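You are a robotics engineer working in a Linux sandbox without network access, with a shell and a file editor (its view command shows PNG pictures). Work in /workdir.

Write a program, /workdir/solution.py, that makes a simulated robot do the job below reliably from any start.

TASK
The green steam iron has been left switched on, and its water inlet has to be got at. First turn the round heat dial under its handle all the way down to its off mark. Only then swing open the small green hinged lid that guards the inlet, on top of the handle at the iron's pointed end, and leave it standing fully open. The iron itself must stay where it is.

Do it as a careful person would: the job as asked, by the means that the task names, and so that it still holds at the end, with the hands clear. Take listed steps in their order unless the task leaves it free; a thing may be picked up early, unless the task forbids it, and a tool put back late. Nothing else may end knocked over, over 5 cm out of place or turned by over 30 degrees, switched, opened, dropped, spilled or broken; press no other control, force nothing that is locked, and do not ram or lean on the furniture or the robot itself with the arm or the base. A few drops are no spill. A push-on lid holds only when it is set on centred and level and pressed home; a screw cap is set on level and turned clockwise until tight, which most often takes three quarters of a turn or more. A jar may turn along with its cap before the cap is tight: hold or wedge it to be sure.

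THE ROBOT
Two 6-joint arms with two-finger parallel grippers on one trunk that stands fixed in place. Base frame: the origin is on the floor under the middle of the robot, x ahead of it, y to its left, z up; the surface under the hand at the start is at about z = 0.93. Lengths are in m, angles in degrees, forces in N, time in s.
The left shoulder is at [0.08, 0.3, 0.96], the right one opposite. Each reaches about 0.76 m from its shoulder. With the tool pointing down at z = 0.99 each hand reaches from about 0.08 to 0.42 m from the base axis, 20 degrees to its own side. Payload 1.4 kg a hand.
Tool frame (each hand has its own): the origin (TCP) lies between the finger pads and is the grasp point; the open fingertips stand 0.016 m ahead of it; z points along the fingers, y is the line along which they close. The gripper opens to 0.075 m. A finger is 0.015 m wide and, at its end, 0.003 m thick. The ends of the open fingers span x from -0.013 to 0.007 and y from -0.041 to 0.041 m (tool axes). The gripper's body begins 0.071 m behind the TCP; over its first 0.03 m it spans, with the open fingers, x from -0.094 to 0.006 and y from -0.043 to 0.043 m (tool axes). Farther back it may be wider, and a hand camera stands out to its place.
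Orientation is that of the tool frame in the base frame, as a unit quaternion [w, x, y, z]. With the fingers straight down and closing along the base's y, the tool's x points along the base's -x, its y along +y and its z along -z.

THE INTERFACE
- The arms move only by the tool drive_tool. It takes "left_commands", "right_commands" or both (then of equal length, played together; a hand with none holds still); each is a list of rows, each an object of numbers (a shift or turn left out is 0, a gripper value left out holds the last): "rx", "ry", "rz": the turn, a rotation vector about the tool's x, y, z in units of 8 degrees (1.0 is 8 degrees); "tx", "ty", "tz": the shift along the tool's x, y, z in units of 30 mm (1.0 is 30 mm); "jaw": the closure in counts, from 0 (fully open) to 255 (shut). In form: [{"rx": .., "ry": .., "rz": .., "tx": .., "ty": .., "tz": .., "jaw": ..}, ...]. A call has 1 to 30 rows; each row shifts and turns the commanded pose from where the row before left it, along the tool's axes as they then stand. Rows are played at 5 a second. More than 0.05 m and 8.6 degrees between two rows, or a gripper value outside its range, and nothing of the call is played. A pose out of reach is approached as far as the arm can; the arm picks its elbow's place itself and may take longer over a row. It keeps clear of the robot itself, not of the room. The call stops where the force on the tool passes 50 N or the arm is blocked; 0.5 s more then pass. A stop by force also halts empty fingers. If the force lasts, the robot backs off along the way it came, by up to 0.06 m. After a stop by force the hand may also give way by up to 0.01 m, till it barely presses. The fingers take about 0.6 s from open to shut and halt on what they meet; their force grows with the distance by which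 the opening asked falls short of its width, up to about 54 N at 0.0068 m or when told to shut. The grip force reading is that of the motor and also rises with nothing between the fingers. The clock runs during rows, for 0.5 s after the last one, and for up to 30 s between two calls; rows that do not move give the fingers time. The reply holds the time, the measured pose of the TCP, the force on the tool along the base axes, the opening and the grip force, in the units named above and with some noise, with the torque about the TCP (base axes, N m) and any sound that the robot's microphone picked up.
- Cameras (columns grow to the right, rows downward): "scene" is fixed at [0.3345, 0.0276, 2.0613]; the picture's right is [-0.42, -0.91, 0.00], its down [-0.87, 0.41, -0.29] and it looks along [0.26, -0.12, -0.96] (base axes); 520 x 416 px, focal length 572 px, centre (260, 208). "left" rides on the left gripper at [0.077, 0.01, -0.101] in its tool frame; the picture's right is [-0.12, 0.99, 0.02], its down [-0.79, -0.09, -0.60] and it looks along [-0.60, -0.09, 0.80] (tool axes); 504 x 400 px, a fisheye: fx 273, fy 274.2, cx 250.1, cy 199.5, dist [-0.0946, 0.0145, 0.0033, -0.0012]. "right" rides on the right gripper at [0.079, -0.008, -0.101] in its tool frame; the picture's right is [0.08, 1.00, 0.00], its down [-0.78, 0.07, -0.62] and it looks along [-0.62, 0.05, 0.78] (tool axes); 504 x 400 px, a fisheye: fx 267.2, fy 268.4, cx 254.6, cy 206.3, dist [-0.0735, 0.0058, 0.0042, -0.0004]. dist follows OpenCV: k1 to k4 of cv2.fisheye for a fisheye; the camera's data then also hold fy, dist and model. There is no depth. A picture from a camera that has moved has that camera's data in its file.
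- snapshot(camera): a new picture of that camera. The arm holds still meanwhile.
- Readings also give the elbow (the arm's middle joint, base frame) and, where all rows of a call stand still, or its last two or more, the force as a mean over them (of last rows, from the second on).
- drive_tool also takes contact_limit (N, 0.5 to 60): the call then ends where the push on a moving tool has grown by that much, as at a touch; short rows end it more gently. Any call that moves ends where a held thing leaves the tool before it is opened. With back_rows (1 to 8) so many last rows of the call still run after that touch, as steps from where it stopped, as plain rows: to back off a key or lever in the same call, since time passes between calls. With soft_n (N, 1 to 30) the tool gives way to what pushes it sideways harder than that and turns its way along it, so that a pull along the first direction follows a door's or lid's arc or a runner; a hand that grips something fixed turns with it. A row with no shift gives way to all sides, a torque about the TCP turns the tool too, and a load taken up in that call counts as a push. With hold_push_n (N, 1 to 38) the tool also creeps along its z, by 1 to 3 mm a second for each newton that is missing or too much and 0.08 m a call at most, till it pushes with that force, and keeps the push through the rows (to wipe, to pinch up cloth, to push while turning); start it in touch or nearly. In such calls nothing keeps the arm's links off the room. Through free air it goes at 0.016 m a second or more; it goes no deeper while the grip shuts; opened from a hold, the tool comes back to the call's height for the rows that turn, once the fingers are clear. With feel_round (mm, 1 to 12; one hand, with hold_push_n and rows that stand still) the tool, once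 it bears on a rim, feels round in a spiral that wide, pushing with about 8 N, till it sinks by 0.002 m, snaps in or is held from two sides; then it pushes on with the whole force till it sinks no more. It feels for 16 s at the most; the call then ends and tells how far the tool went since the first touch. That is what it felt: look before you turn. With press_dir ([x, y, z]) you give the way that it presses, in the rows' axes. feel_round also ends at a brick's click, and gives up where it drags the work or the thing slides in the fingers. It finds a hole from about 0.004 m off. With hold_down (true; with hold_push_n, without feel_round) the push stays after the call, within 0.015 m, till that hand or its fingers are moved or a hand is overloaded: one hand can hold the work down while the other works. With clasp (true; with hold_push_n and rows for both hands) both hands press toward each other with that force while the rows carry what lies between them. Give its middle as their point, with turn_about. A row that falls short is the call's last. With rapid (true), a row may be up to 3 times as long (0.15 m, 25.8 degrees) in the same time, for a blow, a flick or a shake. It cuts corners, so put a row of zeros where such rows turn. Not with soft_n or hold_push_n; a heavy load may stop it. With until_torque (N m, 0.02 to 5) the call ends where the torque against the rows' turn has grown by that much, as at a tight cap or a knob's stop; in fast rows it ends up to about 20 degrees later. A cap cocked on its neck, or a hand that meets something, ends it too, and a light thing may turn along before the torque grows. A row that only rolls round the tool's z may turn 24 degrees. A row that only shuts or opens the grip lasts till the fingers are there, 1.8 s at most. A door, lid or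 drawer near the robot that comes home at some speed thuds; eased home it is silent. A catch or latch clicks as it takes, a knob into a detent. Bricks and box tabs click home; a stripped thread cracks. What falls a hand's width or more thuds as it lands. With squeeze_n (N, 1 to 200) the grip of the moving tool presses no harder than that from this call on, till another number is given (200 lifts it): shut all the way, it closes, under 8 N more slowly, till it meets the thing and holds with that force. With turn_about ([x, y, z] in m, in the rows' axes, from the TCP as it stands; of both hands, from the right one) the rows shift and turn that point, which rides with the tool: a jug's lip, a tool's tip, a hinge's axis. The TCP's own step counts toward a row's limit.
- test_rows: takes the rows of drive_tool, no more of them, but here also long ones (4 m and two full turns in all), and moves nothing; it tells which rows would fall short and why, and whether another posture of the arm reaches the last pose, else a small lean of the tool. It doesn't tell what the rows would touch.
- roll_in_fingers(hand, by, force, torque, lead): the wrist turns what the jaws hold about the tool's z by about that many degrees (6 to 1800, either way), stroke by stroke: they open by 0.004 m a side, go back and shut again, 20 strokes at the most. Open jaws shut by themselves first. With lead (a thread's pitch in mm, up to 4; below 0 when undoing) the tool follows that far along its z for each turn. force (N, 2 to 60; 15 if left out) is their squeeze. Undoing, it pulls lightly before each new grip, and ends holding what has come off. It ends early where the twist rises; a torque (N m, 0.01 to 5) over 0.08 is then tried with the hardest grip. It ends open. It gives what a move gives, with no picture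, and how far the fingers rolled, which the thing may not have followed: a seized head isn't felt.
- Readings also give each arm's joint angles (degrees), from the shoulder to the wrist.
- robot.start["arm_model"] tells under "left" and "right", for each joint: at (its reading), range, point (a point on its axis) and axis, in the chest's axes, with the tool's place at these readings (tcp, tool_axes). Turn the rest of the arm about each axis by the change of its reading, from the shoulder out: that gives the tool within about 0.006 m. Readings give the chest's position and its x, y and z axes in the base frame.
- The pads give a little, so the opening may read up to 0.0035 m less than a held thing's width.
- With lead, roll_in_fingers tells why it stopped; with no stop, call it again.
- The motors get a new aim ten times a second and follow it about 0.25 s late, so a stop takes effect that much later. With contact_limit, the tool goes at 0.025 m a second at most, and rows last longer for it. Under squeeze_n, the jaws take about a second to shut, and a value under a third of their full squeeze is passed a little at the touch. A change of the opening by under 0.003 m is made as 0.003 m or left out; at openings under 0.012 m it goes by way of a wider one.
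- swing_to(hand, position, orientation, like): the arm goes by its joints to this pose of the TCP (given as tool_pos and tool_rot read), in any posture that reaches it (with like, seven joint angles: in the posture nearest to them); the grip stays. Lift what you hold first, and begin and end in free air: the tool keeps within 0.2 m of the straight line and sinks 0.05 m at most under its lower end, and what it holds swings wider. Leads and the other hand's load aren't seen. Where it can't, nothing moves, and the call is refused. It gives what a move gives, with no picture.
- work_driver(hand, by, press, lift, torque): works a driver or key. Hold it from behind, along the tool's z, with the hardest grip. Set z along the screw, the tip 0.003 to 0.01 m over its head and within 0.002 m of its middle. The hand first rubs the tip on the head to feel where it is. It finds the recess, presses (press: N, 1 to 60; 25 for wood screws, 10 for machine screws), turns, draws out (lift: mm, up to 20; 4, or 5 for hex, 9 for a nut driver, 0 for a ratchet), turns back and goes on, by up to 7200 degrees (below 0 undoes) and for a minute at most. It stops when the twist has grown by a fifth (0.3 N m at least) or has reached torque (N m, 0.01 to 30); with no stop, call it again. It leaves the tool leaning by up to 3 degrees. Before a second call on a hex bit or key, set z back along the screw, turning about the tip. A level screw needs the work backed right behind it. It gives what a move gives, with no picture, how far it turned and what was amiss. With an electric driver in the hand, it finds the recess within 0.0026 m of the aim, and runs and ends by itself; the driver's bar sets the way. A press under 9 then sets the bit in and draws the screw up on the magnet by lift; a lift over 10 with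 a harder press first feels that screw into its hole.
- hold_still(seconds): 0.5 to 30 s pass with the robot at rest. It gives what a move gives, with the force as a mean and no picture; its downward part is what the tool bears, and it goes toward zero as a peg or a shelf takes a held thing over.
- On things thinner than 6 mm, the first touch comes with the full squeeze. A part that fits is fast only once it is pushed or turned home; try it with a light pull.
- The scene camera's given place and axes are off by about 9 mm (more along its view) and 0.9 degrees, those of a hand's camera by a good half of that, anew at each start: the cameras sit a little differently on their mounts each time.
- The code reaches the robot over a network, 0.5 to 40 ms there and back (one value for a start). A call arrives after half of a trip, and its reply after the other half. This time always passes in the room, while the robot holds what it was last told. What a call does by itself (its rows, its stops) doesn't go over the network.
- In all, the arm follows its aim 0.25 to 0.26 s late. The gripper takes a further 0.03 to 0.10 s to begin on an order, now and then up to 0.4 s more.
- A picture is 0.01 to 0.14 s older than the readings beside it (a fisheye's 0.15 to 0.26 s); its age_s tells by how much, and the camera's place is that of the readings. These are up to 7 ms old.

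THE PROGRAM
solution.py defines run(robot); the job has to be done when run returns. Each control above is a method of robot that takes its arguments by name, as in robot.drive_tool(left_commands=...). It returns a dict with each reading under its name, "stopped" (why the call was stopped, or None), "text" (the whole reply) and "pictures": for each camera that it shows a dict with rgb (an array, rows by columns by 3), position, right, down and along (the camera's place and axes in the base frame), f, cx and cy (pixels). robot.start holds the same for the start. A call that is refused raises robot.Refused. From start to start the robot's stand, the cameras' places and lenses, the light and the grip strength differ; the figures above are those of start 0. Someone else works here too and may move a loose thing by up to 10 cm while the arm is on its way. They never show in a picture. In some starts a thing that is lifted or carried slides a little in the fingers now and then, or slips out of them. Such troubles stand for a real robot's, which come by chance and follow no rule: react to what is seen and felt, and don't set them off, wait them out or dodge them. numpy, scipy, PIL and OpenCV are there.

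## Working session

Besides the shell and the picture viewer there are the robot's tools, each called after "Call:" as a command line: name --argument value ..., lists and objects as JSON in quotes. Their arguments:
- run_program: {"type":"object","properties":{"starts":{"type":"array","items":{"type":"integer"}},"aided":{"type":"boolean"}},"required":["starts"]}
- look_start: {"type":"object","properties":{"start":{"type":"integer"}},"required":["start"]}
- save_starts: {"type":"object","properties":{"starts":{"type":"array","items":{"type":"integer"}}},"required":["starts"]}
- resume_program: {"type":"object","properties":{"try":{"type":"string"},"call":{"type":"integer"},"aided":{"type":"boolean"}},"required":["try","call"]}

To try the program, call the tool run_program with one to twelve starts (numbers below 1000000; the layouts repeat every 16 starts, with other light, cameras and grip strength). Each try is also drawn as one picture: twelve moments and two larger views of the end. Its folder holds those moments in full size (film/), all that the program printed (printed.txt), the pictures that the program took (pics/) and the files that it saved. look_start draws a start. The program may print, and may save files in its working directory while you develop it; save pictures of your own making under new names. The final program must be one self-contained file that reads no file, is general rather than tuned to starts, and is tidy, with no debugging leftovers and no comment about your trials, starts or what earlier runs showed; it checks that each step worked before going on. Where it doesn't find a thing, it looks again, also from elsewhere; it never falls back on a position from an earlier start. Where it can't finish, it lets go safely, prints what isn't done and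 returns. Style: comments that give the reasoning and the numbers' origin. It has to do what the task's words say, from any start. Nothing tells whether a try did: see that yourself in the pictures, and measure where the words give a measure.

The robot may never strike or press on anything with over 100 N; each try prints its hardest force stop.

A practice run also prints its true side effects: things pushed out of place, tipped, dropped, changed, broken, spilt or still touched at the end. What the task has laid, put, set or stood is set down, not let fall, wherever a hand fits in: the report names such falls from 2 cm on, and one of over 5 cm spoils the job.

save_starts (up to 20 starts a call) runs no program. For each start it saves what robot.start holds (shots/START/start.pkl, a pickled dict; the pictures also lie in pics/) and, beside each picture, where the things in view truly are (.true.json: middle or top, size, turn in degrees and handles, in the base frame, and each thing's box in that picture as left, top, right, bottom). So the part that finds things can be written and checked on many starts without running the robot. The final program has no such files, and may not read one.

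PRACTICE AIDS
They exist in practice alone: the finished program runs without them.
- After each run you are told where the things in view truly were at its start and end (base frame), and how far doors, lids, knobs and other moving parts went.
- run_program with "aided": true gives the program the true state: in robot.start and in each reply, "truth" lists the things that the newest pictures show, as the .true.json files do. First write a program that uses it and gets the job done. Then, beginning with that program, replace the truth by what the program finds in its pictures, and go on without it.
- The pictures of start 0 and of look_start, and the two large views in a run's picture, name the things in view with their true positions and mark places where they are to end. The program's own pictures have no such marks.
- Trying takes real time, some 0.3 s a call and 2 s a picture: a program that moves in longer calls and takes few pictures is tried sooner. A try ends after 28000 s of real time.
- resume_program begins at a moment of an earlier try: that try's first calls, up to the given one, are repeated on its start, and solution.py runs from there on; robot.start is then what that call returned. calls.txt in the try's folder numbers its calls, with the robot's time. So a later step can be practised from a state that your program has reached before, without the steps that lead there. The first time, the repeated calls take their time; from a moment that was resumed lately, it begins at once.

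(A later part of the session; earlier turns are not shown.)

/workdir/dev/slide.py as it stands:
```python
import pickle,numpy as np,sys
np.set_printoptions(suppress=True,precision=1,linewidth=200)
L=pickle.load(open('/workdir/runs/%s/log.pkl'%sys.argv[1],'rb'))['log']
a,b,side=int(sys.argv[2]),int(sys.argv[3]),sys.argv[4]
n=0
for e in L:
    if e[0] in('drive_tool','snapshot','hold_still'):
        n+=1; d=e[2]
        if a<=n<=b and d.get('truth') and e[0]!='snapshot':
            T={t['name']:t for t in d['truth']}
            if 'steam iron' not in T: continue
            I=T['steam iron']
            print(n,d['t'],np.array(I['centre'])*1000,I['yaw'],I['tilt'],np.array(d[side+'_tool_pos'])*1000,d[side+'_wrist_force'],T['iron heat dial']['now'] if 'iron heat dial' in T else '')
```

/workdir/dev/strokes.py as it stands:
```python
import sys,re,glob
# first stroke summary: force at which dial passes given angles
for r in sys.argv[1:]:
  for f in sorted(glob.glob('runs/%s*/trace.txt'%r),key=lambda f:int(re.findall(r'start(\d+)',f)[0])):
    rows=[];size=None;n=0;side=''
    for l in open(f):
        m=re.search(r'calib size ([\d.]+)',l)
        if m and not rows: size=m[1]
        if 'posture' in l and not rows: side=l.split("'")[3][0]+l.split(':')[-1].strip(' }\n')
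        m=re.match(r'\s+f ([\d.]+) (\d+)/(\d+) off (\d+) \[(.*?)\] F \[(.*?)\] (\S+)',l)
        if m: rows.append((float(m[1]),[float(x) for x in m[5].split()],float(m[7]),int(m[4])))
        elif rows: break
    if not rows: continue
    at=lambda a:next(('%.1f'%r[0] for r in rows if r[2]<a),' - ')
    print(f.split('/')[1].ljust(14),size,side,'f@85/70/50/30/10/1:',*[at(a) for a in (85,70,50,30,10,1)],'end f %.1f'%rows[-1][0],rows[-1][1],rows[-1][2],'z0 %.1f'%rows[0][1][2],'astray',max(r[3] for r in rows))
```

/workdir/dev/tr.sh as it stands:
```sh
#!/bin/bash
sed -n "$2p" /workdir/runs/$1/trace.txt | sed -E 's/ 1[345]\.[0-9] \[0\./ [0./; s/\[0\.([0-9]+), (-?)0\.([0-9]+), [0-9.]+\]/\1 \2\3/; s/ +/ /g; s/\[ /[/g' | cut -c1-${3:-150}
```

Call:
run_program --starts '[10,26,12,4,100,101,102,103,104,105]' --aided true

```text
start 10: the program ran to its end; ended at 129 s after 117 calls; force stops 0; side effects: none; picture: runs/023_start10/film.png
truly, at the start (base frame, m): iron heat dial middle [0.718, -0.054, 0.912], turned to 90.0 degrees (shut 0.0, open 270.0); iron filler lid middle [0.708, -0.153, 0.953], turned to 15.0 degrees (shut 0.0, open 85.0); measuring jug middle [0.521, -0.308, 0.922], turned 132.0 degrees; mobile phone middle [0.61, 0.605, 0.856], turned -104.0 degrees
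truly, at the end (base frame, m): iron heat dial middle [0.719, -0.054, 0.912], turned to 0.0 degrees (shut 0.0, open 270.0); iron filler lid middle [0.709, -0.146, 0.973], turned to 85.0 degrees (shut 0.0, open 85.0); measuring jug middle [0.521, -0.308, 0.922], turned 132.0 degrees; mobile phone middle [0.61, 0.605, 0.856], turned -104.0 degrees
truly, parts that move: iron heat dial turns from 0 (shut) to 270 (open) degrees: 90 at the start, -0 to 90 on the way, 0 at the end; iron filler lid turns from 0 (shut) to 85 (open) degrees: 15 at the start, 14.7 to 85 on the way, 85 at the end; iron steam button slides from 0 (shut) to 4 (open) mm: -0 at the start, -0 to -0 on the way, -0 at the end; iron spray button slides from 0 (shut) to 4 (open) mm: -0 at the start, -0 to -0 on the way, -0 at the end
The dial is off and the lid stands fully open.

start 26: the program ran to its end; ended at 125 s after 112 calls; force stops 0; side effects: none; picture: runs/023_start26/film.png
truly, at the start (base frame, m): iron heat dial middle [0.718, -0.054, 0.912], turned to 90.0 degrees (shut 0.0, open 270.0); iron filler lid middle [0.708, -0.153, 0.953], turned to 15.0 degrees (shut 0.0, open 85.0); measuring jug middle [0.521, -0.308, 0.922], turned 132.0 degrees; mobile phone middle [0.61, 0.605, 0.856], turned -104.0 degrees
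truly, at the end (base frame, m): iron heat dial middle [0.718, -0.054, 0.912], turned to 0.0 degrees (shut 0.0, open 270.0); iron filler lid middle [0.709, -0.146, 0.973], turned to 85.0 degrees (shut 0.0, open 85.0); measuring jug middle [0.521, -0.308, 0.922], turned 132.0 degrees; mobile phone middle [0.61, 0.605, 0.856], turned -104.0 degrees
truly, parts that move: iron heat dial turns from 0 (shut) to 270 (open) degrees: 90 at the start, 0 to 90 on the way, 0 at the end; iron filler lid turns from 0 (shut) to 85 (open) degrees: 15 at the start, 14.8 to 85 on the way, 85 at the end; iron steam button slides from 0 (shut) to 4 (open) mm: -0 at the start, -0 to -0 on the way, -0 at the end; iron spray button slides from 0 (shut) to 4 (open) mm: -0 at the start, -0 to -0 on the way, -0 at the end
The dial is off and the lid stands fully open.

start 12: the program ran to its end; ended at 109 s after 97 calls; force stops 0; side effects: none; picture: runs/023_start12/film.png
truly, at the start (base frame, m): iron heat dial middle [0.66, 0.024, 0.904], turned to 90.0 degrees (shut 0.0, open 270.0); iron filler lid middle [0.661, -0.076, 0.946], turned to 15.0 degrees (shut 0.0, open 85.0); mobile phone middle [0.452, 0.593, 0.849], turned -31.0 degrees; steam iron middle [0.66, 0.007, 0.905], turned -90.0 degrees; iron spray button middle [0.661, -0.039, 0.957], slid to -0.0 (shut 0.0, open 0.004); iron steam button middle [0.661, -0.012, 0.962], slid to -0.0 (shut 0.0, open 0.004); flap pocket middle [0.812, -0.327, 0.849], its own corners [[0.712, -0.164, 0.846], [0.622, -0.304, 0.846], [0.874, -0.481, 0.848], [0.978, -0.319, 0.849]], 100% lying open; iron cord middle [0.828, 0.341, 0.858]; lining piece middle [0.821, 0.415, 0.846], its own corners [[0.667,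 0.522, 0.846], [0.688, 0.294, 0.845], [0.964, 0.317, 0.848], [0.945, 0.54, 0.845]], 96% lying open
truly, at the end (base frame, m): iron heat dial middle [0.661, 0.023, 0.904], turned to 0.0 degrees (shut 0.0, open 270.0); iron filler lid middle [0.661, -0.069, 0.966], turned to 85.0 degrees (shut 0.0, open 85.0); mobile phone middle [0.452, 0.593, 0.849], turned -31.0 degrees; steam iron middle [0.66, 0.007, 0.905], turned -90.0 degrees; iron spray button middle [0.661, -0.039, 0.957], slid to -0.0 (shut 0.0, open 0.004); iron steam button middle [0.661, -0.012, 0.962], slid to -0.0 (shut 0.0, open 0.004); iron cord middle [0.828, 0.341, 0.858]; lining piece middle [0.821, 0.415, 0.846], its own corners [[0.667, 0.522, 0.846], [0.688, 0.294, 0.845], [0.964, 0.317, 0.848], [0.945, 0.54, 0.845]], 96% lying open
truly, parts that move: iron heat dial turns from 0 (shut) to 270 (open) degrees: 90 at the start, -0 to 90 on the way, 0 at the end; iron filler lid turns from 0 (shut) to 85 (open) degrees: 15 at the start, 14.8 to 85 on the way, 85 at the end; iron spray button slides from 0 (shut) to 4 (open) mm: -0 at the start, -0 to -0 on the way, -0 at the end; iron steam button slides from 0 (shut) to 4 (open) mm: -0 at the start, -0 to -0 on the way, -0 at the end
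The dial is off and the lid stands fully open.

start 4: the program ran to its end; ended at 119 s after 105 calls; force stops 0; side effects: none; picture: runs/023_start4/film.png
truly, at the start (base frame, m): iron heat dial middle [0.652, 0.044, 0.879], turned to 90.0 degrees (shut 0.0, open 270.0); iron filler lid middle [0.656, -0.053, 0.92], turned to 15.0 degrees (shut 0.0, open 85.0); measuring jug middle [0.497, -0.381, 0.89], turned 75.0 degrees; mobile phone middle [0.418, 0.604, 0.825], turned -59.0 degrees; steam iron middle [0.653, 0.028, 0.88], turned -88.0 degrees; iron cord middle [0.778, 0.29, 0.856]; iron steam button middle [0.653, 0.009, 0.936], slid to -0.0 (shut 0.0, open 0.004); iron spray button middle [0.654, -0.017, 0.931], slid to -0.0 (shut 0.0, open 0.004); lining piece middle [0.797, 0.43, 0.822], its own corners [[0.645, 0.53, 0.822], [0.672, 0.308, 0.822], [0.94, 0.339, 0.824], [0.915, 0.555, 0.822]], 96% lying open
truly, at the end (base frame, m): iron heat dial middle [0.653, 0.044, 0.879], turned to 0.0 degrees (shut 0.0, open 270.0); iron filler lid middle [0.656, -0.046, 0.94], turned to 85.0 degrees (shut 0.0, open 85.0); measuring jug middle [0.497, -0.381, 0.89], turned 75.0 degrees; mobile phone middle [0.418, 0.604, 0.825], turned -59.0 degrees; steam iron middle [0.653, 0.028, 0.88], turned -88.0 degrees; iron cord middle [0.779, 0.291, 0.856]; iron steam button middle [0.654, 0.009, 0.936], slid to -0.0 (shut 0.0, open 0.004); iron spray button middle [0.655, -0.017, 0.931], slid to -0.0 (shut 0.0, open 0.004); lining piece middle [0.797, 0.43, 0.822], its own corners [[0.645, 0.53, 0.822], [0.672, 0.308, 0.822], [0.94, 0.339, 0.824], [0.915, 0.555, 0.822]], 96% lying open
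truly, parts that move: iron heat dial turns from 0 (shut) to 270 (open) degrees: 90 at the start, -0 to 90 on the way, 0 at the end; iron filler lid turns from 0 (shut) to 85 (open) degrees: 15 at the start, 14.8 to 85 on the way, 85 at the end; iron steam button slides from 0 (shut) to 4 (open) mm: -0 at the start, -0 to -0 on the way, -0 at the end; iron spray button slides from 0 (shut) to 4 (open) mm: -0 at the start, -0 to -0 on the way, -0 at the end
The dial is off and the lid stands fully open.

start 100: the program ran to its end; ended at 117 s after 103 calls; force stops 0; side effects: none; picture: runs/023_start100/film.png
truly, at the start (base frame, m): iron heat dial middle [0.652, 0.044, 0.879], turned to 90.0 degrees (shut 0.0, open 270.0); iron filler lid middle [0.656, -0.053, 0.92], turned to 15.0 degrees (shut 0.0, open 85.0); measuring jug middle [0.497, -0.381, 0.89], turned 75.0 degrees; mobile phone middle [0.418, 0.604, 0.825], turned -59.0 degrees; steam iron middle [0.653, 0.028, 0.88], turned -88.0 degrees; iron cord middle [0.778, 0.29, 0.856]; iron steam button middle [0.653, 0.009, 0.936], slid to -0.0 (shut 0.0, open 0.004); iron spray button middle [0.654, -0.017, 0.931], slid to -0.0 (shut 0.0, open 0.004); lining piece middle [0.797, 0.43, 0.822], its own corners [[0.645, 0.53, 0.822], [0.672, 0.308, 0.822], [0.94, 0.339, 0.824], [0.915, 0.555, 0.822]], 96% lying open
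truly, at the end (base frame, m): iron heat dial middle [0.653, 0.044, 0.879], turned to 0.0 degrees (shut 0.0, open 270.0); iron filler lid middle [0.656, -0.046, 0.94], turned to 85.0 degrees (shut 0.0, open 85.0); measuring jug middle [0.497, -0.381, 0.89], turned 75.0 degrees; mobile phone middle [0.418, 0.604, 0.825], turned -59.0 degrees; steam iron middle [0.653, 0.028, 0.88], turned -88.0 degrees; iron cord middle [0.779, 0.292, 0.856]; iron steam button middle [0.654, 0.009, 0.936], slid to -0.0 (shut 0.0, open 0.004); iron spray button middle [0.654, -0.017, 0.931], slid to -0.0 (shut 0.0, open 0.004); lining piece middle [0.797, 0.43, 0.822], its own corners [[0.645, 0.529, 0.822], [0.672, 0.309, 0.822], [0.939, 0.339, 0.824], [0.914, 0.555, 0.822]], 96% lying open
truly, parts that move: iron heat dial turns from 0 (shut) to 270 (open) degrees: 90 at the start, -0 to 90 on the way, 0 at the end; iron filler lid turns from 0 (shut) to 85 (open) degrees: 15 at the start, 14.8 to 85 on the way, 85 at the end; iron steam button slides from 0 (shut) to 4 (open) mm: -0 at the start, -0 to -0 on the way, -0 at the end; iron spray button slides from 0 (shut) to 4 (open) mm: -0 at the start, -0 to -0 on the way, -0 at the end
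The dial is off and the lid stands fully open.

start 101: the program ran to its end; ended at 117 s after 98 calls; force stops 0; side effects: none; picture: runs/023_start101/film.png
truly, at the start (base frame, m): iron heat dial middle [0.7, 0.062, 0.893], turned to 90.0 degrees (shut 0.0, open 270.0); iron filler lid middle [0.707, -0.036, 0.934], turned to 15.0 degrees (shut 0.0, open 85.0); measuring jug middle [0.53, -0.356, 0.903], turned 21.0 degrees; steam iron middle [0.701, 0.046, 0.893], turned -86.0 degrees; mobile phone middle [0.46, 0.695, 0.838], turned -82.0 degrees; iron steam button middle [0.703, 0.027, 0.95], slid to -0.0 (shut 0.0, open 0.004); iron cord middle [0.821, 0.306, 0.868]; iron spray button middle [0.705, 0.0, 0.945], slid to -0.0 (shut 0.0, open 0.004)
truly, at the end (base frame, m): iron heat dial middle [0.7, 0.062, 0.893], turned to 0.1 degrees (shut 0.0, open 270.0); iron filler lid middle [0.707, -0.029, 0.954], turned to 85.0 degrees (shut 0.0, open 85.0); measuring jug middle [0.53, -0.356, 0.903], turned 21.0 degrees; steam iron middle [0.701, 0.046, 0.893], turned -86.0 degrees; mobile phone middle [0.46, 0.695, 0.838], turned -82.0 degrees; iron steam button middle [0.703, 0.027, 0.95], slid to -0.0 (shut 0.0, open 0.004); iron cord middle [0.82, 0.307, 0.869]; iron spray button middle [0.705, 0.0, 0.945], slid to -0.0 (shut 0.0, open 0.004)
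truly, parts that move: iron heat dial turns from 0 (shut) to 270 (open) degrees: 90 at the start, -0 to 90 on the way, 0.1 at the end; iron filler lid turns from 0 (shut) to 85 (open) degrees: 15 at the start, 14.8 to 85 on the way, 85 at the end; iron steam button slides from 0 (shut) to 4 (open) mm: -0 at the start, -0 to -0 on the way, -0 at the end; iron spray button slides from 0 (shut) to 4 (open) mm: -0 at the start, -0 to -0 on the way, -0 at the end
The dial is off and the lid stands fully open.

start 102: the program ran to its end; ended at 127 s after 107 calls; force stops 0; side effects: none; picture: runs/023_start102/film.png
truly, at the start (base frame, m): iron heat dial middle [0.677, -0.048, 0.987], turned to 90.0 degrees (shut 0.0, open 270.0); iron filler lid middle [0.673, -0.156, 1.031], turned to 15.0 degrees (shut 0.0, open 85.0); measuring jug middle [0.457, -0.495, 0.998], turned 163.0 degrees; mobile phone middle [0.495, 0.59, 0.927], turned -132.0 degrees
truly, at the end (base frame, m): iron heat dial middle [0.677, -0.049, 0.987], turned to 0.0 degrees (shut 0.0, open 270.0); iron filler lid middle [0.673, -0.148, 1.054], turned to 85.0 degrees (shut 0.0, open 85.0); mobile phone middle [0.495, 0.59, 0.927], turned -132.0 degrees; measuring jug middle [0.457, -0.495, 0.998], turned 163.0 degrees
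truly, parts that move: iron heat dial turns from 0 (shut) to 270 (open) degrees: 90 at the start, 0 to 90 on the way, 0 at the end; iron filler lid turns from 0 (shut) to 85 (open) degrees: 15 at the start, 14.8 to 85 on the way, 85 at the end; iron steam button slides from 0 (shut) to 5 (open) mm: -0 at the start, -0 to -0 on the way, -0 at the end; iron spray button slides from 0 (shut) to 5 (open) mm: -0 at the start, -0 to -0 on the way, -0 at the end
The dial is off and the lid stands fully open.

start 103: the program ran to its end; ended at 23 s after 9 calls; force stops 0; side effects: none; picture: runs/023_start103/film.png
truly, at the start (base frame, m): iron heat dial middle [0.202, -0.835, 1.012], turned to 90.0 degrees (shut 0.0, open 270.0); iron filler lid middle [0.092, -0.841, 1.058], turned to 15.0 degrees (shut 0.0, open 85.0)
truly, at the end (base frame, m): iron heat dial middle [0.202, -0.835, 1.012], turned to 90.0 degrees (shut 0.0, open 270.0); iron filler lid middle [0.092, -0.841, 1.058], turned to 15.0 degrees (shut 0.0, open 85.0)
truly, parts that move: iron heat dial turns from 0 (shut) to 270 (open) degrees: 90 at the start, 90 to 90 on the way, 90 at the end; iron filler lid turns from 0 (shut) to 85 (open) degrees: 15 at the start, 15 to 15 on the way, 15 at the end
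The dial isn't off, so the lid was left alone: row 1 steps farther than a row can; nothing moved.

start 104: the program ran to its end; ended at 484 s after 334 calls; force stops 0; side effects: none; picture: runs/023_start104/film.png
truly, at the start (base frame, m): iron heat dial middle [0.697, -0.048, 0.966], turned to 90.0 degrees (shut 0.0, open 270.0); iron filler lid middle [0.685, -0.154, 1.01], turned to 15.0 degrees (shut 0.0, open 85.0)
truly, at the end (base frame, m): iron heat dial middle [0.697, -0.048, 0.966], turned to 89.2 degrees (shut 0.0, open 270.0); iron filler lid middle [0.685, -0.153, 1.009], turned to 14.0 degrees (shut 0.0, open 85.0)
truly, parts that move: iron heat dial turns from 0 (shut) to 270 (open) degrees: 90 at the start, 89 to 90 on the way, 89.2 at the end; iron filler lid turns from 0 (shut) to 85 (open) degrees: 15 at the start, 14 to 15 on the way, 14 at the end; iron steam button slides from 0 (shut) to 5 (open) mm: -0 at the start, -0 to -0 on the way, -0 at the end; iron spray button slides from 0 (shut) to 5 (open) mm: -0 at the start, -0 to -0 on the way, -0 at the end
TROUBLE {'why': 'it still stands 89 degrees from its stop'}
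TROUBLE {'why': 'it still stands 89 degrees from its stop'}
TROUBLE {'why': 'it still stands 89 degrees from its stop'}
The dial isn't off, so the lid was left alone: it still stands 89 degrees from its stop.

start 105: the program ran to its end; ended at 154 s after 128 calls; force stops 0; side effects: none; picture: runs/023_start105/film.png
truly, at the start (base frame, m): iron heat dial middle [0.722, 0.036, 0.886], turned to 90.0 degrees (shut 0.0, open 270.0); iron filler lid middle [0.719, -0.062, 0.926], turned to 15.0 degrees (shut 0.0, open 85.0); measuring jug middle [0.548, -0.244, 0.896], turned 61.0 degrees; mobile phone middle [0.548, 0.602, 0.832], turned -125.0 degrees; steam iron middle [0.722, 0.02, 0.886], turned -92.0 degrees; iron cord middle [0.838, 0.286, 0.865]; iron steam button middle [0.721, 0.001, 0.943], slid to -0.0 (shut 0.0, open 0.004)
truly, at the end (base frame, m): iron heat dial middle [0.726, 0.045, 0.886], turned to 0.0 degrees (shut 0.0, open 270.0); iron filler lid middle [0.725, -0.045, 0.946], turned to 85.0 degrees (shut 0.0, open 85.0); measuring jug middle [0.548, -0.244, 0.896], turned 61.0 degrees; mobile phone middle [0.548, 0.602, 0.832], turned -125.0 degrees
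truly, parts that move: iron heat dial turns from 0 (shut) to 270 (open) degrees: 90 at the start, -0 to 90 on the way, 0 at the end; iron filler lid turns from 0 (shut) to 85 (open) degrees: 15 at the start, 14.8 to 85 on the way, 85 at the end; iron steam button slides from 0 (shut) to 4 (open) mm: -0 at the start, -0 to -0 on the way, -0 at the end; iron spray button slides from 0 (shut) to 4 (open) mm: -0 at the start, -0 to -0 on the way, -0 at the end
The dial is off and the lid stands fully open.
```

```bash
cd /workdir; dev/tr.sh 023_start103 1,20 170; tail -3 runs/023_start103/calls.txt; echo -----; dev/tr.sh 023_start104 1,62 130
```

```text
 scene {'share': 0.434}
 TEXT 4 right hand out of reach, approached as far as the arm can: row 5 (row 5: the arm would meet the robot's body; short by 0.004 m and 1.0 degrees)
 TEXT 5 right hand out of reach, approached as far as the arm can: row 1 (row 1: the arm would meet the robot's body; short by 0.026 m and 3.0 degrees)
 TEXT 6 right hand out of reach, approached as far as the arm can: row 14 (row 14: joint 4 at its end (1 is at the shoulder); short by 0.01 m and 1.0 degrees)
 TEXT 7 right hand out of reach, approached as far as the arm can: row 2 (row 2: joint 4 at its end (1 is at the shoulder); short by 0.021 m and 3.0 degrees)
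6 20.6 s drive_tool
7 21.5 s drive_tool
8 22.9 s drive_tool
-----
 scene {'share': 0.816}
 [s1 c8 0.80] [4.2 -222.2 160.5] calib size 0.950 off [0. 0.3 0.5 2.9 -0.4 -0.2] iron [684.1 -47.7 971.6] hd -97.6 tilt [-0.1 0.1]
 [s2 c10 0.82] [-30.1 -148.8 105.5] calib size 0.959 off [-0. 0.1 0.4 3.4 -1.2 -1. ] iron [684. -43.1 968.8] hd -96.3 tilt [-0.1 0
 [s3 c12 0.79] [38.4 -140.4 105.2] calib size 0.961 off [0. 0. 0.3 3.8 -1. -0.7] iron [683.5 -45.8 968.9] hd -96.6 tilt [-0. 0.] m
 [s4 c14 0.77] [34.4 -67. 59.9] calib size 0.956 off [-0. -0. 0.1 4.2 -1.4 -0.8] iron [680.1 -44.4 969.7] hd -96.2 tilt [-0.1 -0. 
 posture {'side': 'right', 'posture': (95, 23, 90)}
 [s5 c16 0.74] [32.6 -69.7 60.1] step [0.6 -0.7 -0.6] -0.1
 read {'angle': np.int64(89), 'score': 0.292, 'truth': [90.0, 15.0]}
 [s6 c19 0.70] [1.9 -28.3 19.6] step [-0.5 0.3 -0.1] 0.1
 f 0.0 1/60 off 1 [0.8 -28.1 7.3] F [4.5 -6.9 7.8] 90.0 697 -048 slid [-1.7 0.4 0.3] 0.70
 f 1.0 1/60 off 1 [0.6 -28.1 7.3] F [5.2 -7.7 9.4] 89.9 697 -048 slid [-2.5 0.3 0.1] 0.75
 f 2.0 1/60 off 1 [0.5 -27.9 7.2] F [5.9 -5.8 11. ] 89.9 697 -048 slid [-3.1 0.3 0.4] 0.72
 f 3.0 1/60 off 1 [0.5 -27.9 7.4] F [5. -3.5 13.6] 89.8 697 -048 slid [-3.6 0.1 0. ] 0.76
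 f 4.0 1/60 off 1 [0.3 -27.7 7.4] F [6. -4.2 13.9] 89.7 697 -048 slid [-3.9 -0.2 -0.9] 0.75
 f 5.0 1/60 off 1 [0. -27.6 7.5] F [7.5 -3.7 14.2] 89.6 697 -048 slid [-4.4 -0.4 -1.1] 0.72
 f 6.0 1/60 off 1 [0. -27.5 7.4] F [7.6 -4.6 15.6] 89.6 697 -048 slid [-4.9 -0.2 -0.8] 0.73
 f 7.0 2/60 off 1 [-1. -27.2 7.5] F [8.9 -5.6 14.8] 89.0 697 -048 slid [-5.1 -0.4 -0.4] 0.76
 [s15 c42 0.76] [29.2 -70.1 54.9] step [6.5 0.6 1.5] -0.4
 read {'angle': np.int64(88), 'score': 0.292, 'truth': [89.0, 14.9]}
 [s16 c45 0.70] [3.8 -25.6 20.6] step [-1.6 -0.1 -1.4] 0.1
 f 0.0 0/59 off 1 [1.5 -26.4 7.6] F [4.2 -5.8 11.5] 89.1 697 -048 slid [-2.3 -0.2 -0.7] 0.73
 f 1.2 0/59 off 1 [1.5 -26.3 7.6] F [4.1 -4. 12.7] 89.1 697 -048 slid [-2.9 -0.4 -0.6] 0.73
 f 2.2 0/59 off 1 [1.5 -26.3 7.5] F [3.5 -2.3 14.2] 89.1 697 -048 slid [-3.8 -0.7 -0.2] 0.73
 f 3.2 0/59 off 1 [1.5 -26.4 7.5] F [6.3 -3.9 14.3] 89.1 697 -048 slid [-4.3 -0.3 -0.2] 0.75
 f 4.2 0/59 off 1 [1.4 -26.4 7.6] F [6.2 -2.4 16.5] 89.1 697 -048 slid [-5.2 -0.6 -0.2] 0.73
 [s22 c62 0.76] [27.1 -70.5 54.2] step [6.8 0.6 1.4] -0.3
 read {'angle': np.int64(88), 'score': 0.292, 'truth': [89.1, 14.8]}
 [s23 c65 0.70] [3.4 -26. 22. ] step [-1.7 -0.3 -1.1] 0.1
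 f 0.0 0/59 off 1 [1.4 -27.2 7.5] F [2.7 -3.2 14.3] 89.2 697 -048 slid [-3. 0.1 -0.4] 0.71
 f 1.5 0/59 off 1 [1.5 -27.2 7.5] F [2.5 -2.2 16.2] 89.2 697 -048 slid [-4.4 -0.2 -0.3] 0.73
 f 2.5 0/59 off 1 [1.4 -27.2 7.4] F [6.1 -5.5 17.4] 89.2 697 -048 slid [-4.8 -0.1 -0.3] 0.74
 f 3.5 0/59 off 1 [1.4 -27.2 7.5] F [5.6 -1.8 17.4] 89.2 697 -048 slid [-5.2 -0.6 -0.8] 0.75
 [s28 c80 0.77] [29.7 -70.7 54.5] step [6.2 0.7 2.3] -0.4
 read {'angle': np.int64(89), 'score': 0.293, 'truth': [89.2, 14.8]}
 [s29 c83 0.65] [2.7 -26.6 21.9] step [-1.1 -0.1 -1.5] 0.1
 f 0.0 0/60 off 1 [1.7 -26.1 7.3] F [3.1 -3.4 16.2] 89.3 697 -048 slid [-3.9 -0.1 -0.4] 0.70
 f 1.5 0/60 off 1 [1.8 -26.1 7.5] F [3.5 -2. 17.2] 89.3 697 -048 slid [-4.9 -0.5 -0.4] 0.71
 f 2.5 0/60 off 1 [1.9 -26. 7.5] F [4.1 -2.3 17.2] 89.2 697 -048 slid [-4.7 -1.1 -1.6] 0.71
 f 3.5 0/60 off 1 [1.9 -26.1 7.6] F [5.3 -2. 18.1] 89.2 697 -048 slid [-4.9 -1.4 -2.6] 0.71
 [s34 c98 0.81] [28.2 -71.5 52.6] step [6.4 1.9 3.6] -0.4
 read {'angle': np.int64(89), 'score': 0.293, 'truth': [89.3, 14.7]}
 [s35 c101 0.71] [3.1 -25.8 21.5] step [-1.4 -0.7 -1.1] 0.0
 f 0.0 0/60 off 1 [2.1 -27. 7.3] F [3.5 -4.7 17.8] 89.3 697 -048 slid [-4.1 0.2 -0.4] 0.73
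 f 1.5 0/60 off 1 [2.2 -27. 7.5] F [5.2 -5.7 17.1] 89.3 697 -048 slid [-5. 0. -0.1] 0.74
 [s38 c112 0.73] [30.7 -68.6 56.7] step [6.4 0.2 1.5] -0.6
 read {'angle': np.int64(89), 'score': 0.294, 'truth': [89.3, 14.6]}
 TROUBLE {'why': 'it still stands 89 degrees from its stop'}
 scene {'share': 0.821}
 [s39 c118 0.83] [-3.6 -209.4 176.8] calib size 0.950 off [0. 0.3 0.5 3.1 -0.4 -0.4] iron [684. -47.6 970.5] hd -97.2 tilt [-0.1 0
 [s40 c120 0.79] [-28.3 -150.8 103.5] calib size 0.953 off [-0. 0.2 0.4 3.5 -0.8 -0.6] iron [682. -45.8 968.8] hd -96.7 tilt [-0.1
 [s41 c122 0.81] [38.9 -140.3 108. ] calib size 0.957 off [0. 0. 0.3 3.8 -0.9 -0.7] iron [682.2 -46. 969.2] hd -96.7 tilt [-0.1 0.
 [s42 c124 0.76] [34.3 -69.2 59.6] calib size 0.954 off [-0. -0. 0.1 4.2 -1.3 -0.7] iron [679.8 -44.9 969.5] hd -96.3 tilt [-0.2 -
 posture {'side': 'right', 'posture': (95, 23, 90)}
 [s43 c126 0.73] [34.7 -70.1 60.9] step [0.1 -0.5 -0.7] -0.1
 read {'angle': np.int64(89), 'score': 0.293, 'truth': [89.3, 14.6]}
 [s44 c129 0.71] [1.9 -26.7 21.4] step [-0.3 0.2 -0.4] 0.2
 f 0.0 0/60 off 1 [1.4 -26.5 7.3] F [3.6 -4. 7.6] 89.4 697 -048 slid [-1.4 0.4 0.7] 0.74
 f 1.0 0/60 off 1 [1.4 -26.5 7.3] F [4.6 -5.3 9.9] 89.4 697 -048 slid [-2.4 0.5 0.2] 0.73
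 f 2.0 0/60 off 1 [1.3 -26.6 7.4] F [4.1 -4. 10.4] 89.4 697 -048 slid [-3.1 0.3 0.5] 0.75
 f 3.0 0/60 off 1 [1.2 -26.5 7.3] F [5. -2.2 11.1] 89.3 697 -048 slid [-3.5 -0. 0.2] 0.73
 f 4.0 0/60 off 1 [1.3 -26.4 7.4] F [6.1 -1.8 13.3] 89.3 697 -048 slid [-3.9 -0.3 -0.1] 0.76
 f 5.0 0/60 off 1 [1.2 -26.4 7.4] F [6.9 -3.4 12.4] 89.3 697 -048 slid [-4.4 -0.3 -0.3] 0.73
```

```bash
cd /workdir && dev/tr.sh 023_start105 9,48 130; python dev/strokes.py 023 | cut -c1-140
```

```text
 [s8 c29 0.71] [31.9 -72.6 63.9] calib size 0.869 off [-0. 0.1 0.1 -1.6 -0.4 1. ] iron [727.2 31.1 884.9] hd -93.5 tilt [-0.1 0.1]
 posture {'side': 'left', 'posture': (95, 23, 90)}
 [s9 c31 0.71] [33.9 -70.1 63.2] step [0.8 0.2 -0.8] -0.3
 read {'angle': np.int64(97), 'score': 0.153, 'truth': [90.0, 15.0]}
 [s10 c33 0.78] [43.6 -108.6 85.3] step [0.5 -0.8 0.3] 0.1
 read {'angle': np.int64(91), 'score': 0.186, 'truth': [90.0, 15.0]}
 [s11 c35 0.70] [24.7 -62.6 38.8] step [-1.3 1.1 -0.5] 0.2
 read {'angle': np.int64(87), 'score': 0.27, 'truth': [90.0, 15.0]}
 [s12 c38 0.74] [1.6 -27.3 11. ] step [-0.4 0.2 0.3] -0.2
 f 0.0 0/59 off 1 [1.7 -27.6 7.4] F [3.3 3.6 6. ] 89.8 722 035 slid [0.7 0.6 1.1] 0.72
 f 1.0 0/59 off 1 [1.7 -27.6 7.3] F [0.4 -3.3 8.2] 89.7 722 035 slid [0.6 0.5 0.9] 0.75
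 f 2.0 0/59 off 1 [0.6 -27.3 7.2] F [2.3 -1.4 8.5] 87.7 722 035 slid [0.2 0.4 1.4] 0.74
 f 3.0 8/59 off 1 [-6.8 -24.8 7.1] F [0.7 -2. 9. ] 71.6 722 035 slid [-0.4 0.1 1. ] 0.71
 f 1.5 10/59 off 2 [-8.4 -24. 7.3] F [3.9 4.8 7. ] 69.2 722 035 slid [0.1 0.5 1.7] 0.71
 f 2.0 10/59 off 2 [-9.1 -23.7 7.2] F [3.5 1.6 9. ] 67.7 722 035 slid [0. 0.4 1.8] 0.72
 f 3.0 15/59 off 2 [-13.3 -21.5 7.2] F [0.6 -3.7 9.1] 59.3 722 035 slid [-0.3 0.2 1.2] 0.74
 f 2.8 18/59 off 2 [-15.2 -19.9 7.3] F [0.2 -3.1 9.4] 54.4 722 035 slid [-0.4 0.3 1.4] 0.74
 f 3.0 23/59 off 2 [-18.2 -16.5 7.2] F [2.6 -0.6 10.1] 46.0 722 035 slid [-0.5 0.4 1.3] 0.72
 f 2.8 27/59 off 3 [-20. -13.8 7.1] F [0.2 -6. 10.2] 40.4 722 035 slid [-0.2 0.1 0.9] 0.71
 f 2.8 30/59 off 3 [-21.3 -11.4 7.3] F [2.7 -2.3 10.6] 35.1 722 035 slid [-0.3 0.5 1.1] 0.75
 f 3.0 35/59 off 3 [-23.2 -6.7 7.1] F [-0.2 -5.1 9.7] 26.0 722 035 slid [-0.3 0.1 0.8] 0.73
 f 2.8 38/59 off 3 [-23.7 -3.9 7.2] F [-0.1 -7. 9.7] 20.5 722 035 slid [-0.4 0.3 0.9] 0.74
 f 3.0 43/59 off 3 [-24.1 -0.1 7.1] F [-0.5 -6.5 9.5] 13.1 722 035 slid [-0.4 0.3 1.1] 0.76
 f 2.8 49/59 off 3 [-23.9 5.1 7. ] F [-1.6 -5.6 8.8] 2.1 722 035 slid [-0.4 0.6 1.2] 0.71
 f 2.2 50/59 off 3 [-23.2 6.6 7.1] F [-1.1 -7.3 10.1] -0.0 722 035 slid [-0.7 0.9 1.3] 0.75
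 f 3.0 51/59 off 3 [-23.1 6.7 6.9] F [1.1 -3.6 12.6] -0.0 722 035 slid [-0.7 0.9 1.6] 0.75
 f 3.8 51/59 off 3 [-23.1 6.7 7. ] F [-3.5 -11.1 13.7] -0.0 722 035 slid [-0.6 1. 1.6] 0.78
 f 4.8 51/59 off 3 [-23.1 6.7 6.8] F [-1.4 -7.4 13.1] -0.0 722 035 slid [-0.6 0.7 1.9] 0.74
 [s32 c83 0.73] [32.4 -69.6 57.2] step [1.9 -0.9 -0.8] -0.1
 read {'angle': np.int64(0), 'score': 0.298, 'truth': [0.0, 14.8]}
 posture {'side': 'left', 'posture': (62, 15, 90)}
 [s33 c85 0.84] [121. -65.7 63.4] step [-0.3 0.9 0.8] 0.3
 read {'angle': np.int64(15), 'score': 0.725, 'truth': [0.0, 14.8]}
 [s34 c88 0.70] [147.4 -8.5 38.8] step [0.1 2.1 0.3] 0.3
 [143.5 -2.9 37.3] F [-2.4 -4.4 1.4] 0.0 722 035
 [143.6 -2.4 32.9] F [-2.4 -4.7 2.4] 0.0 722 035
 [144. -2.8 27.3] F [-1.1 -3.8 3.6] 0.0 722 035
 f 0.0 0/45 off 7 [136.5 -5.6 32.4] F [2. 1.3 -2.1] 0.0 722 035 slid [-0.7 -0.1 -0.1] 0.66
 f 0.5 1/45 off 6 [135.9 -4.4 34.4] F [-1.3 -1.4 -0.7] 0.0 19.6 722 035 slid [-0.7 -0.1 -0.1] 0.54
 f 0.9 4/45 off 6 [135.9 -4.8 39.4] F [0.2 -0.9 -2.1] 0.0 27.0 722 035 slid [-1.2 0.3 -0.3] 0.56
023_start4     0.869 r(95, 23, 90) f@85/70/50/30/10/1: 6.0 6.0 3.0 3.5 4.2 4.2 end f 4.8 [-26.2, 5.6, 7.4] -0.0 z0 7.3 astray 2
023_start10    0.896 r(95, 23, 90) f@85/70/50/30/10/1: 11.0 11.2 10.0 10.0 13.0 12.8 end f 14.0 [-23.5, 5.4, 7.6] -0.0 z0 7.8 astray 3
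023_start12    0.894 r(95, 23, 90) f@85/70/50/30/10/1: 3.2 3.0 1.5 0.8 1.0 1.0 end f 4.8 [-28.2, 5.3, 7.4] -0.0 z0 7.5 astray 4
023_start26    0.897 r(95, 23, 90) f@85/70/50/30/10/1: 3.5 3.5 2.5 1.2 1.2 1.2 end f 11.0 [-28.9, 3.7, 8.0] -0.0 z0 7.9 astray 6
023_start100   0.872 r(95, 23, 90) f@85/70/50/30/10/1: 1.0 2.2 2.0 1.5 1.2 1.2 end f 6.5 [-28.9, 4.7, 7.4] -0.0 z0 7.5 astray 4
023_start101   0.885 r(95, 23, 90) f@85/70/50/30/10/1: 1.8 2.0 1.8 1.5 1.5 1.2 end f 3.0 [-27.5, 4.8, 7.7] -0.0 z0 7.8 astray 2
023_start102   0.968 r(95, 23, 90) f@85/70/50/30/10/1: 7.8 7.2 3.6 1.6 4.6 4.6 end f 5.6 [-26.1, 6.0, 7.1] -0.0 z0 7.7 astray 3
023_start104   0.956 r(95, 23, 90) f@85/70/50/30/10/1:  -   -   -   -   -   -  end f 7.0 [-1.0, -27.2, 7.5] 89.0 z0 7.3 astray 1
023_start105   0.869 l(95, 23, 90) f@85/70/50/30/10/1: 3.0 1.5 3.0 3.0 2.8 2.2 end f 4.8 [-23.1, 6.7, 6.8] -0.0 z0 7.4 astray 3
```

```bash
cd /workdir && dev/tr.sh 023_start105 49,80 130; python dev/slide.py 023_start105 108 130 left; ls runs/023_start103/pics
```

```text
 f 1.0 10/45 off 6 [135. -3.3 47.7] F [1.1 -1.1 -2.1] 0.0 42.4 722 035 slid [-1.2 0.3 -0.3] 0.49
 f 0.8 13/45 off 4 [131.6 -3.5 50.1] F [6.1 7.4 -2.3] 0.0 48.1 722 035 slid [-1.2 0.3 -0.3] 0.47
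 f 0.9 17/45 off 4 [130.6 -3.4 53.6] F [6.4 7.9 -1.6] 0.0 55.4 722 035 slid [-1.2 0.3 -0.3] 0.50
 f 0.9 17/45 off 1 [127.2 -2.2 53.2] F [2. 4. -1.8] 0.0 58.8 722 035 slid [-1.2 0.3 -0.3] 0.46
 f 1.4 22/45 off 2 [125.4 -1.3 57.6] F [2.5 3.6 -2.5] 0.0 69.7 723 035 slid [-1.2 0.3 -0.3] 0.51
 f 1.2 24/45 off 2 [124.2 -1.4 59.6] F [4.6 8. -2.6] 0.0 74.5 723 035 slid [-1.2 0.3 -0.3] 0.54
 f 1.5 28/45 off 4 [121.5 -0.7 62.4] F [4.2 6.2 -2.6] 0.0 85.0 723 035 slid [-0.9 0.5 0.7] 0.57
 f 1.5 28/45 off 3 [121.3 -1.2 62.8] F [5.5 7.2 -3.1] 0.0 85.0 723 035 slid [-1.1 0.7 1. ] 0.62
 f 2.0 28/45 off 3 [121.1 -2. 62.7] F [3. 2.4 -3.2] 0.0 85.0 723 035 slid [-1.3 0.4 0.9] 0.58
 f 2.5 28/45 off 3 [120.9 -2.4 62.7] F [1.4 -2. -2.3] 0.0 85.0 723 036 slid [-1.9 0.6 0.7] 0.57
 f 3.0 29/45 off 4 [120.7 -2.4 62.9] F [-2.7 -6.9 -2.3] 0.0 85.0 723 038 slid [-3.5 0.7 0.1] 0.57
 f 3.4 30/45 off 4 [120.3 -2.6 63.6] F [5.2 4.5 -3.9] 0.0 85.0 726 045 slid [-10.4 2.8 0.5] 0.60
 [s50 c126 0.68] [118.2 -60.1 47.9] step [1.3 -1.9 -0.6] -0.2
 read {'angle': np.int64(86), 'score': 0.831, 'truth': [0.0, 85.0]}
109 131.7 [722.  20. 886.] -92.0 0 [713.8 -66.3 938.2] [7.8, -5.0, -2.6] 0.0
111 133.1 [722.  20. 886.] -92.0 0 [714.8 -64.2 941.7] [6.0, -4.5, -2.6] 0.0
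113 134.9 [722.  20. 886.] -92.0 0 [714.3 -63.7 942.2] [6.9, -5.9, -3.1] 0.0
115 136.3 [722.  20. 886.] -92.0 0 [713.8 -63.2 942.4] [2.2, -3.1, -3.2] 0.0
117 137.7 [722.  20. 886.] -92.0 0 [714.3 -62.3 942.6] [-2.1, -1.3, -2.3] 0.0
119 139.0 [723.  22. 886.] -92.0 0 [714.7 -60.6 942.5] [-6.8, 3.0, -2.3] 0.0
121 140.4 [725.  29. 886.] -91.0 0 [718.5 -53.5 943.6] [4.3, -5.3, -3.9] 0.0
123 142.2 [726.  29. 886.] -91.0 0 [718.4 -55.8 942.2] [-2.3, 1.2, 1.1] 0.0
124 144.3 [726.  29. 886.] -91.0 0 [671.9 -60.6 933.9] [6.4, -3.4, -1.5] 0.0
125 145.4 [726.  29. 886.] -91.0 0 [663.2 -54.6 926.7] [6.0, -3.7, -2.0] 0.0
127 152.3 [726.  29. 886.] -91.0 0 [ 441.2  262.2 1064.2] [-0.2, -1.4, -0.9] 0.0
000_left.json
000_left.png
000_right.json
000_right.png
000_scene.json
000_scene.png
001_scene.json
001_scene.png
```

View /workdir/runs/023_start103/film.png

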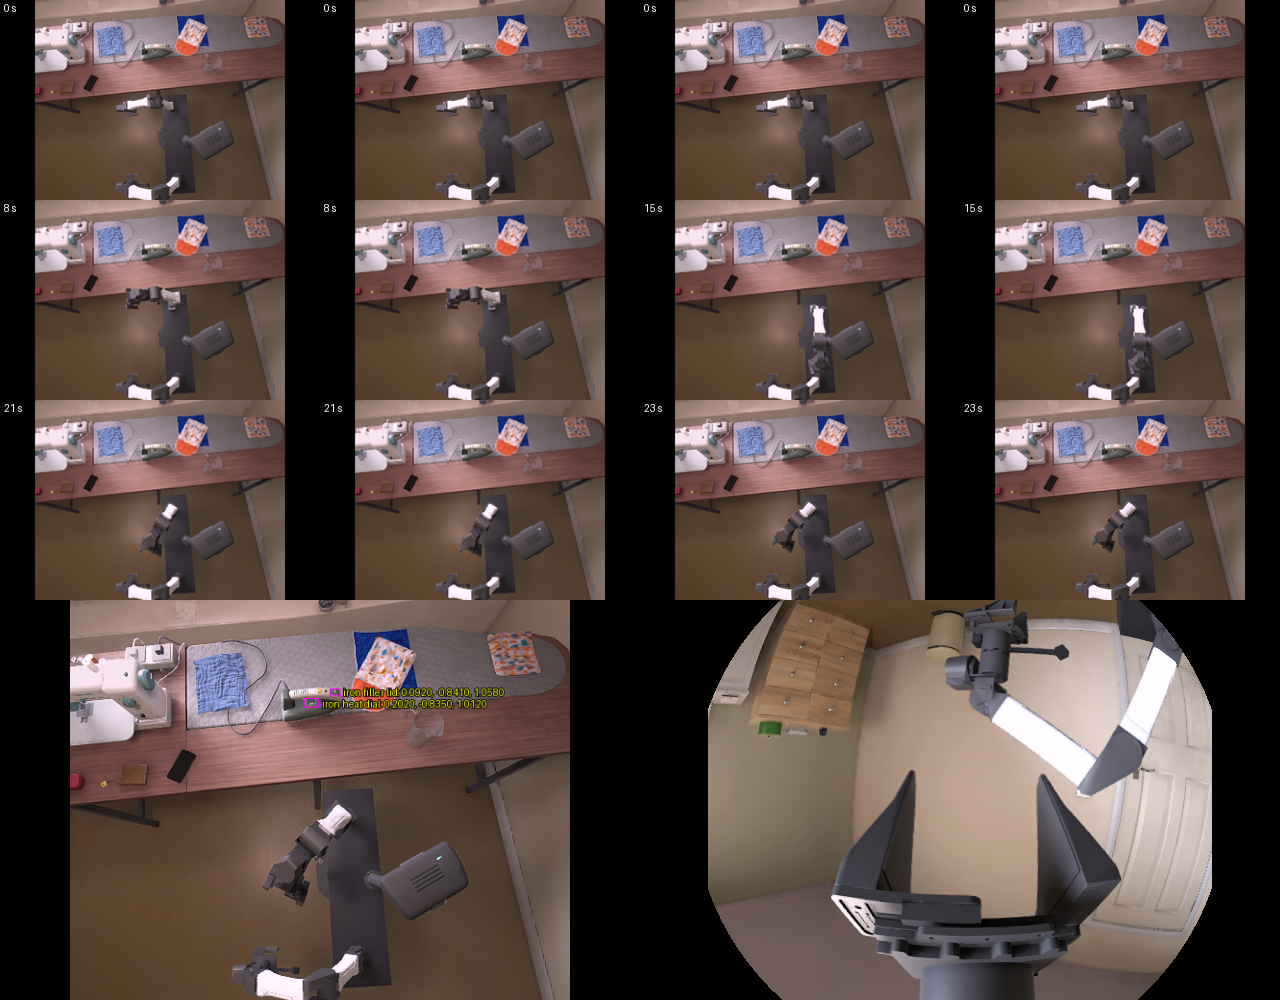

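Call:
save_starts --starts '[103,23,39,55,71,87,119,135,151,167,183,199,215,231,247,263,279,295,311,327]'

```text
shots/103: start.pkl, pics/000_scene.true.json, pics/000_right.true.json, pics/000_left.true.json
shots/23: start.pkl, pics/000_scene.true.json, pics/000_right.true.json, pics/000_left.true.json
shots/39: start.pkl, pics/000_scene.true.json, pics/000_right.true.json, pics/000_left.true.json
shots/55: start.pkl, pics/000_scene.true.json, pics/000_right.true.json, pics/000_left.true.json
shots/71: start.pkl, pics/000_scene.true.json, pics/000_right.true.json, pics/000_left.true.json
shots/87: start.pkl, pics/000_scene.true.json, pics/000_right.true.json, pics/000_left.true.json
shots/119: start.pkl, pics/000_scene.true.json, pics/000_right.true.json, pics/000_left.true.json
shots/135: start.pkl, pics/000_scene.true.json, pics/000_right.true.json, pics/000_left.true.json
shots/151: start.pkl, pics/000_scene.true.json, pics/000_right.true.json, pics/000_left.true.json
shots/167: start.pkl, pics/000_scene.true.json, pics/000_right.true.json, pics/000_left.true.json
shots/183: start.pkl, pics/000_scene.true.json, pics/000_right.true.json, pics/000_left.true.json
shots/199: start.pkl, pics/000_scene.true.json, pics/000_right.true.json, pics/000_left.true.json
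shots/215: start.pkl, pics/000_scene.true.json, pics/000_right.true.json, pics/000_left.true.json
shots/231: start.pkl, pics/000_scene.true.json, pics/000_right.true.json, pics/000_left.true.json
shots/247: start.pkl, pics/000_scene.true.json, pics/000_right.true.json, pics/000_left.true.json
shots/263: start.pkl, pics/000_scene.true.json, pics/000_right.true.json, pics/000_left.true.json
shots/279: start.pkl, pics/000_scene.true.json, pics/000_right.true.json, pics/000_left.true.json
shots/295: start.pkl, pics/000_scene.true.json, pics/000_right.true.json, pics/000_left.true.json
shots/311: start.pkl, pics/000_scene.true.json, pics/000_right.true.json, pics/000_left.true.json
shots/327: start.pkl, pics/000_scene.true.json, pics/000_right.true.json, pics/000_left.true.json
```

Call:
save_starts --starts '[400,401,402,403,404,405,406,408,409,410,411,412,413,414,415,416,417,418,419,420]'

```text
shots/400: start.pkl, pics/000_scene.true.json, pics/000_right.true.json, pics/000_left.true.json
shots/401: start.pkl, pics/000_scene.true.json, pics/000_right.true.json, pics/000_left.true.json
shots/402: start.pkl, pics/000_scene.true.json, pics/000_right.true.json, pics/000_left.true.json
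shots/403: start.pkl, pics/000_scene.true.json, pics/000_right.true.json, pics/000_left.true.json
shots/404: start.pkl, pics/000_scene.true.json, pics/000_right.true.json, pics/000_left.true.json
shots/405: start.pkl, pics/000_scene.true.json, pics/000_right.true.json, pics/000_left.true.json
shots/406: start.pkl, pics/000_scene.true.json, pics/000_right.true.json, pics/000_left.true.json
shots/408: start.pkl, pics/000_scene.true.json, pics/000_right.true.json, pics/000_left.true.json
shots/409: start.pkl, pics/000_scene.true.json, pics/000_right.true.json, pics/000_left.true.json
shots/410: start.pkl, pics/000_scene.true.json, pics/000_right.true.json, pics/000_left.true.json
shots/411: start.pkl, pics/000_scene.true.json, pics/000_right.true.json, pics/000_left.true.json
shots/412: start.pkl, pics/000_scene.true.json, pics/000_right.true.json, pics/000_left.true.json
shots/413: start.pkl, pics/000_scene.true.json, pics/000_right.true.json, pics/000_left.true.json
shots/414: start.pkl, pics/000_scene.true.json, pics/000_right.true.json, pics/000_left.true.json
shots/415: start.pkl, pics/000_scene.true.json, pics/000_right.true.json, pics/000_left.true.json
shots/416: start.pkl, pics/000_scene.true.json, pics/000_right.true.json, pics/000_left.true.json
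shots/417: start.pkl, pics/000_scene.true.json, pics/000_right.true.json, pics/000_left.true.json
shots/418: start.pkl, pics/000_scene.true.json, pics/000_right.true.json, pics/000_left.true.json
shots/419: start.pkl, pics/000_scene.true.json, pics/000_right.true.json, pics/000_left.true.json
shots/420: start.pkl, pics/000_scene.true.json, pics/000_right.true.json, pics/000_left.true.json
```

Call:
save_starts --starts '[421,422,424,425,426,427,428,429,430,431,432,433,434,435,436,437,438,440,441,442]'

```text
shots/421: start.pkl, pics/000_scene.true.json, pics/000_right.true.json, pics/000_left.true.json
shots/422: start.pkl, pics/000_scene.true.json, pics/000_right.true.json, pics/000_left.true.json
shots/424: start.pkl, pics/000_scene.true.json, pics/000_right.true.json, pics/000_left.true.json
shots/425: start.pkl, pics/000_scene.true.json, pics/000_right.true.json, pics/000_left.true.json
shots/426: start.pkl, pics/000_scene.true.json, pics/000_right.true.json, pics/000_left.true.json
shots/427: start.pkl, pics/000_scene.true.json, pics/000_right.true.json, pics/000_left.true.json
shots/428: start.pkl, pics/000_scene.true.json, pics/000_right.true.json, pics/000_left.true.json
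shots/429: start.pkl, pics/000_scene.true.json, pics/000_right.true.json, pics/000_left.true.json
shots/430: start.pkl, pics/000_scene.true.json, pics/000_right.true.json, pics/000_left.true.json
shots/431: start.pkl, pics/000_scene.true.json, pics/000_right.true.json, pics/000_left.true.json
shots/432: start.pkl, pics/000_scene.true.json, pics/000_right.true.json, pics/000_left.true.json
shots/433: start.pkl, pics/000_scene.true.json, pics/000_right.true.json, pics/000_left.true.json
shots/434: start.pkl, pics/000_scene.true.json, pics/000_right.true.json, pics/000_left.true.json
shots/435: start.pkl, pics/000_scene.true.json, pics/000_right.true.json, pics/000_left.true.json
shots/436: start.pkl, pics/000_scene.true.json, pics/000_right.true.json, pics/000_left.true.json
shots/437: start.pkl, pics/000_scene.true.json, pics/000_right.true.json, pics/000_left.true.json
shots/438: start.pkl, pics/000_scene.true.json, pics/000_right.true.json, pics/000_left.true.json
shots/440: start.pkl, pics/000_scene.true.json, pics/000_right.true.json, pics/000_left.true.json
shots/441: start.pkl, pics/000_scene.true.json, pics/000_right.true.json, pics/000_left.true.json
shots/442: start.pkl, pics/000_scene.true.json, pics/000_right.true.json, pics/000_left.true.json
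```

Call:
save_starts --starts '[443,444,445,446,447,448,449,450,451,452,453,454,456,457,458,459,460,461,462,463]'

```text
shots/443: start.pkl, pics/000_scene.true.json, pics/000_right.true.json, pics/000_left.true.json
shots/444: start.pkl, pics/000_scene.true.json, pics/000_right.true.json, pics/000_left.true.json
shots/445: start.pkl, pics/000_scene.true.json, pics/000_right.true.json, pics/000_left.true.json
shots/446: start.pkl, pics/000_scene.true.json, pics/000_right.true.json, pics/000_left.true.json
shots/447: start.pkl, pics/000_scene.true.json, pics/000_right.true.json, pics/000_left.true.json
shots/448: start.pkl, pics/000_scene.true.json, pics/000_right.true.json, pics/000_left.true.json
shots/449: start.pkl, pics/000_scene.true.json, pics/000_right.true.json, pics/000_left.true.json
shots/450: start.pkl, pics/000_scene.true.json, pics/000_right.true.json, pics/000_left.true.json
shots/451: start.pkl, pics/000_scene.true.json, pics/000_right.true.json, pics/000_left.true.json
shots/452: start.pkl, pics/000_scene.true.json, pics/000_right.true.json, pics/000_left.true.json
shots/453: start.pkl, pics/000_scene.true.json, pics/000_right.true.json, pics/000_left.true.json
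shots/454: start.pkl, pics/000_scene.true.json, pics/000_right.true.json, pics/000_left.true.json
shots/456: start.pkl, pics/000_scene.true.json, pics/000_right.true.json, pics/000_left.true.json
shots/457: start.pkl, pics/000_scene.true.json, pics/000_right.true.json, pics/000_left.true.json
shots/458: start.pkl, pics/000_scene.true.json, pics/000_right.true.json, pics/000_left.true.json
shots/459: start.pkl, pics/000_scene.true.json, pics/000_right.true.json, pics/000_left.true.json
shots/460: start.pkl, pics/000_scene.true.json, pics/000_right.true.json, pics/000_left.true.json
shots/461: start.pkl, pics/000_scene.true.json, pics/000_right.true.json, pics/000_left.true.json
shots/462: start.pkl, pics/000_scene.true.json, pics/000_right.true.json, pics/000_left.true.json
shots/463: start.pkl, pics/000_scene.true.json, pics/000_right.true.json, pics/000_left.true.json
```

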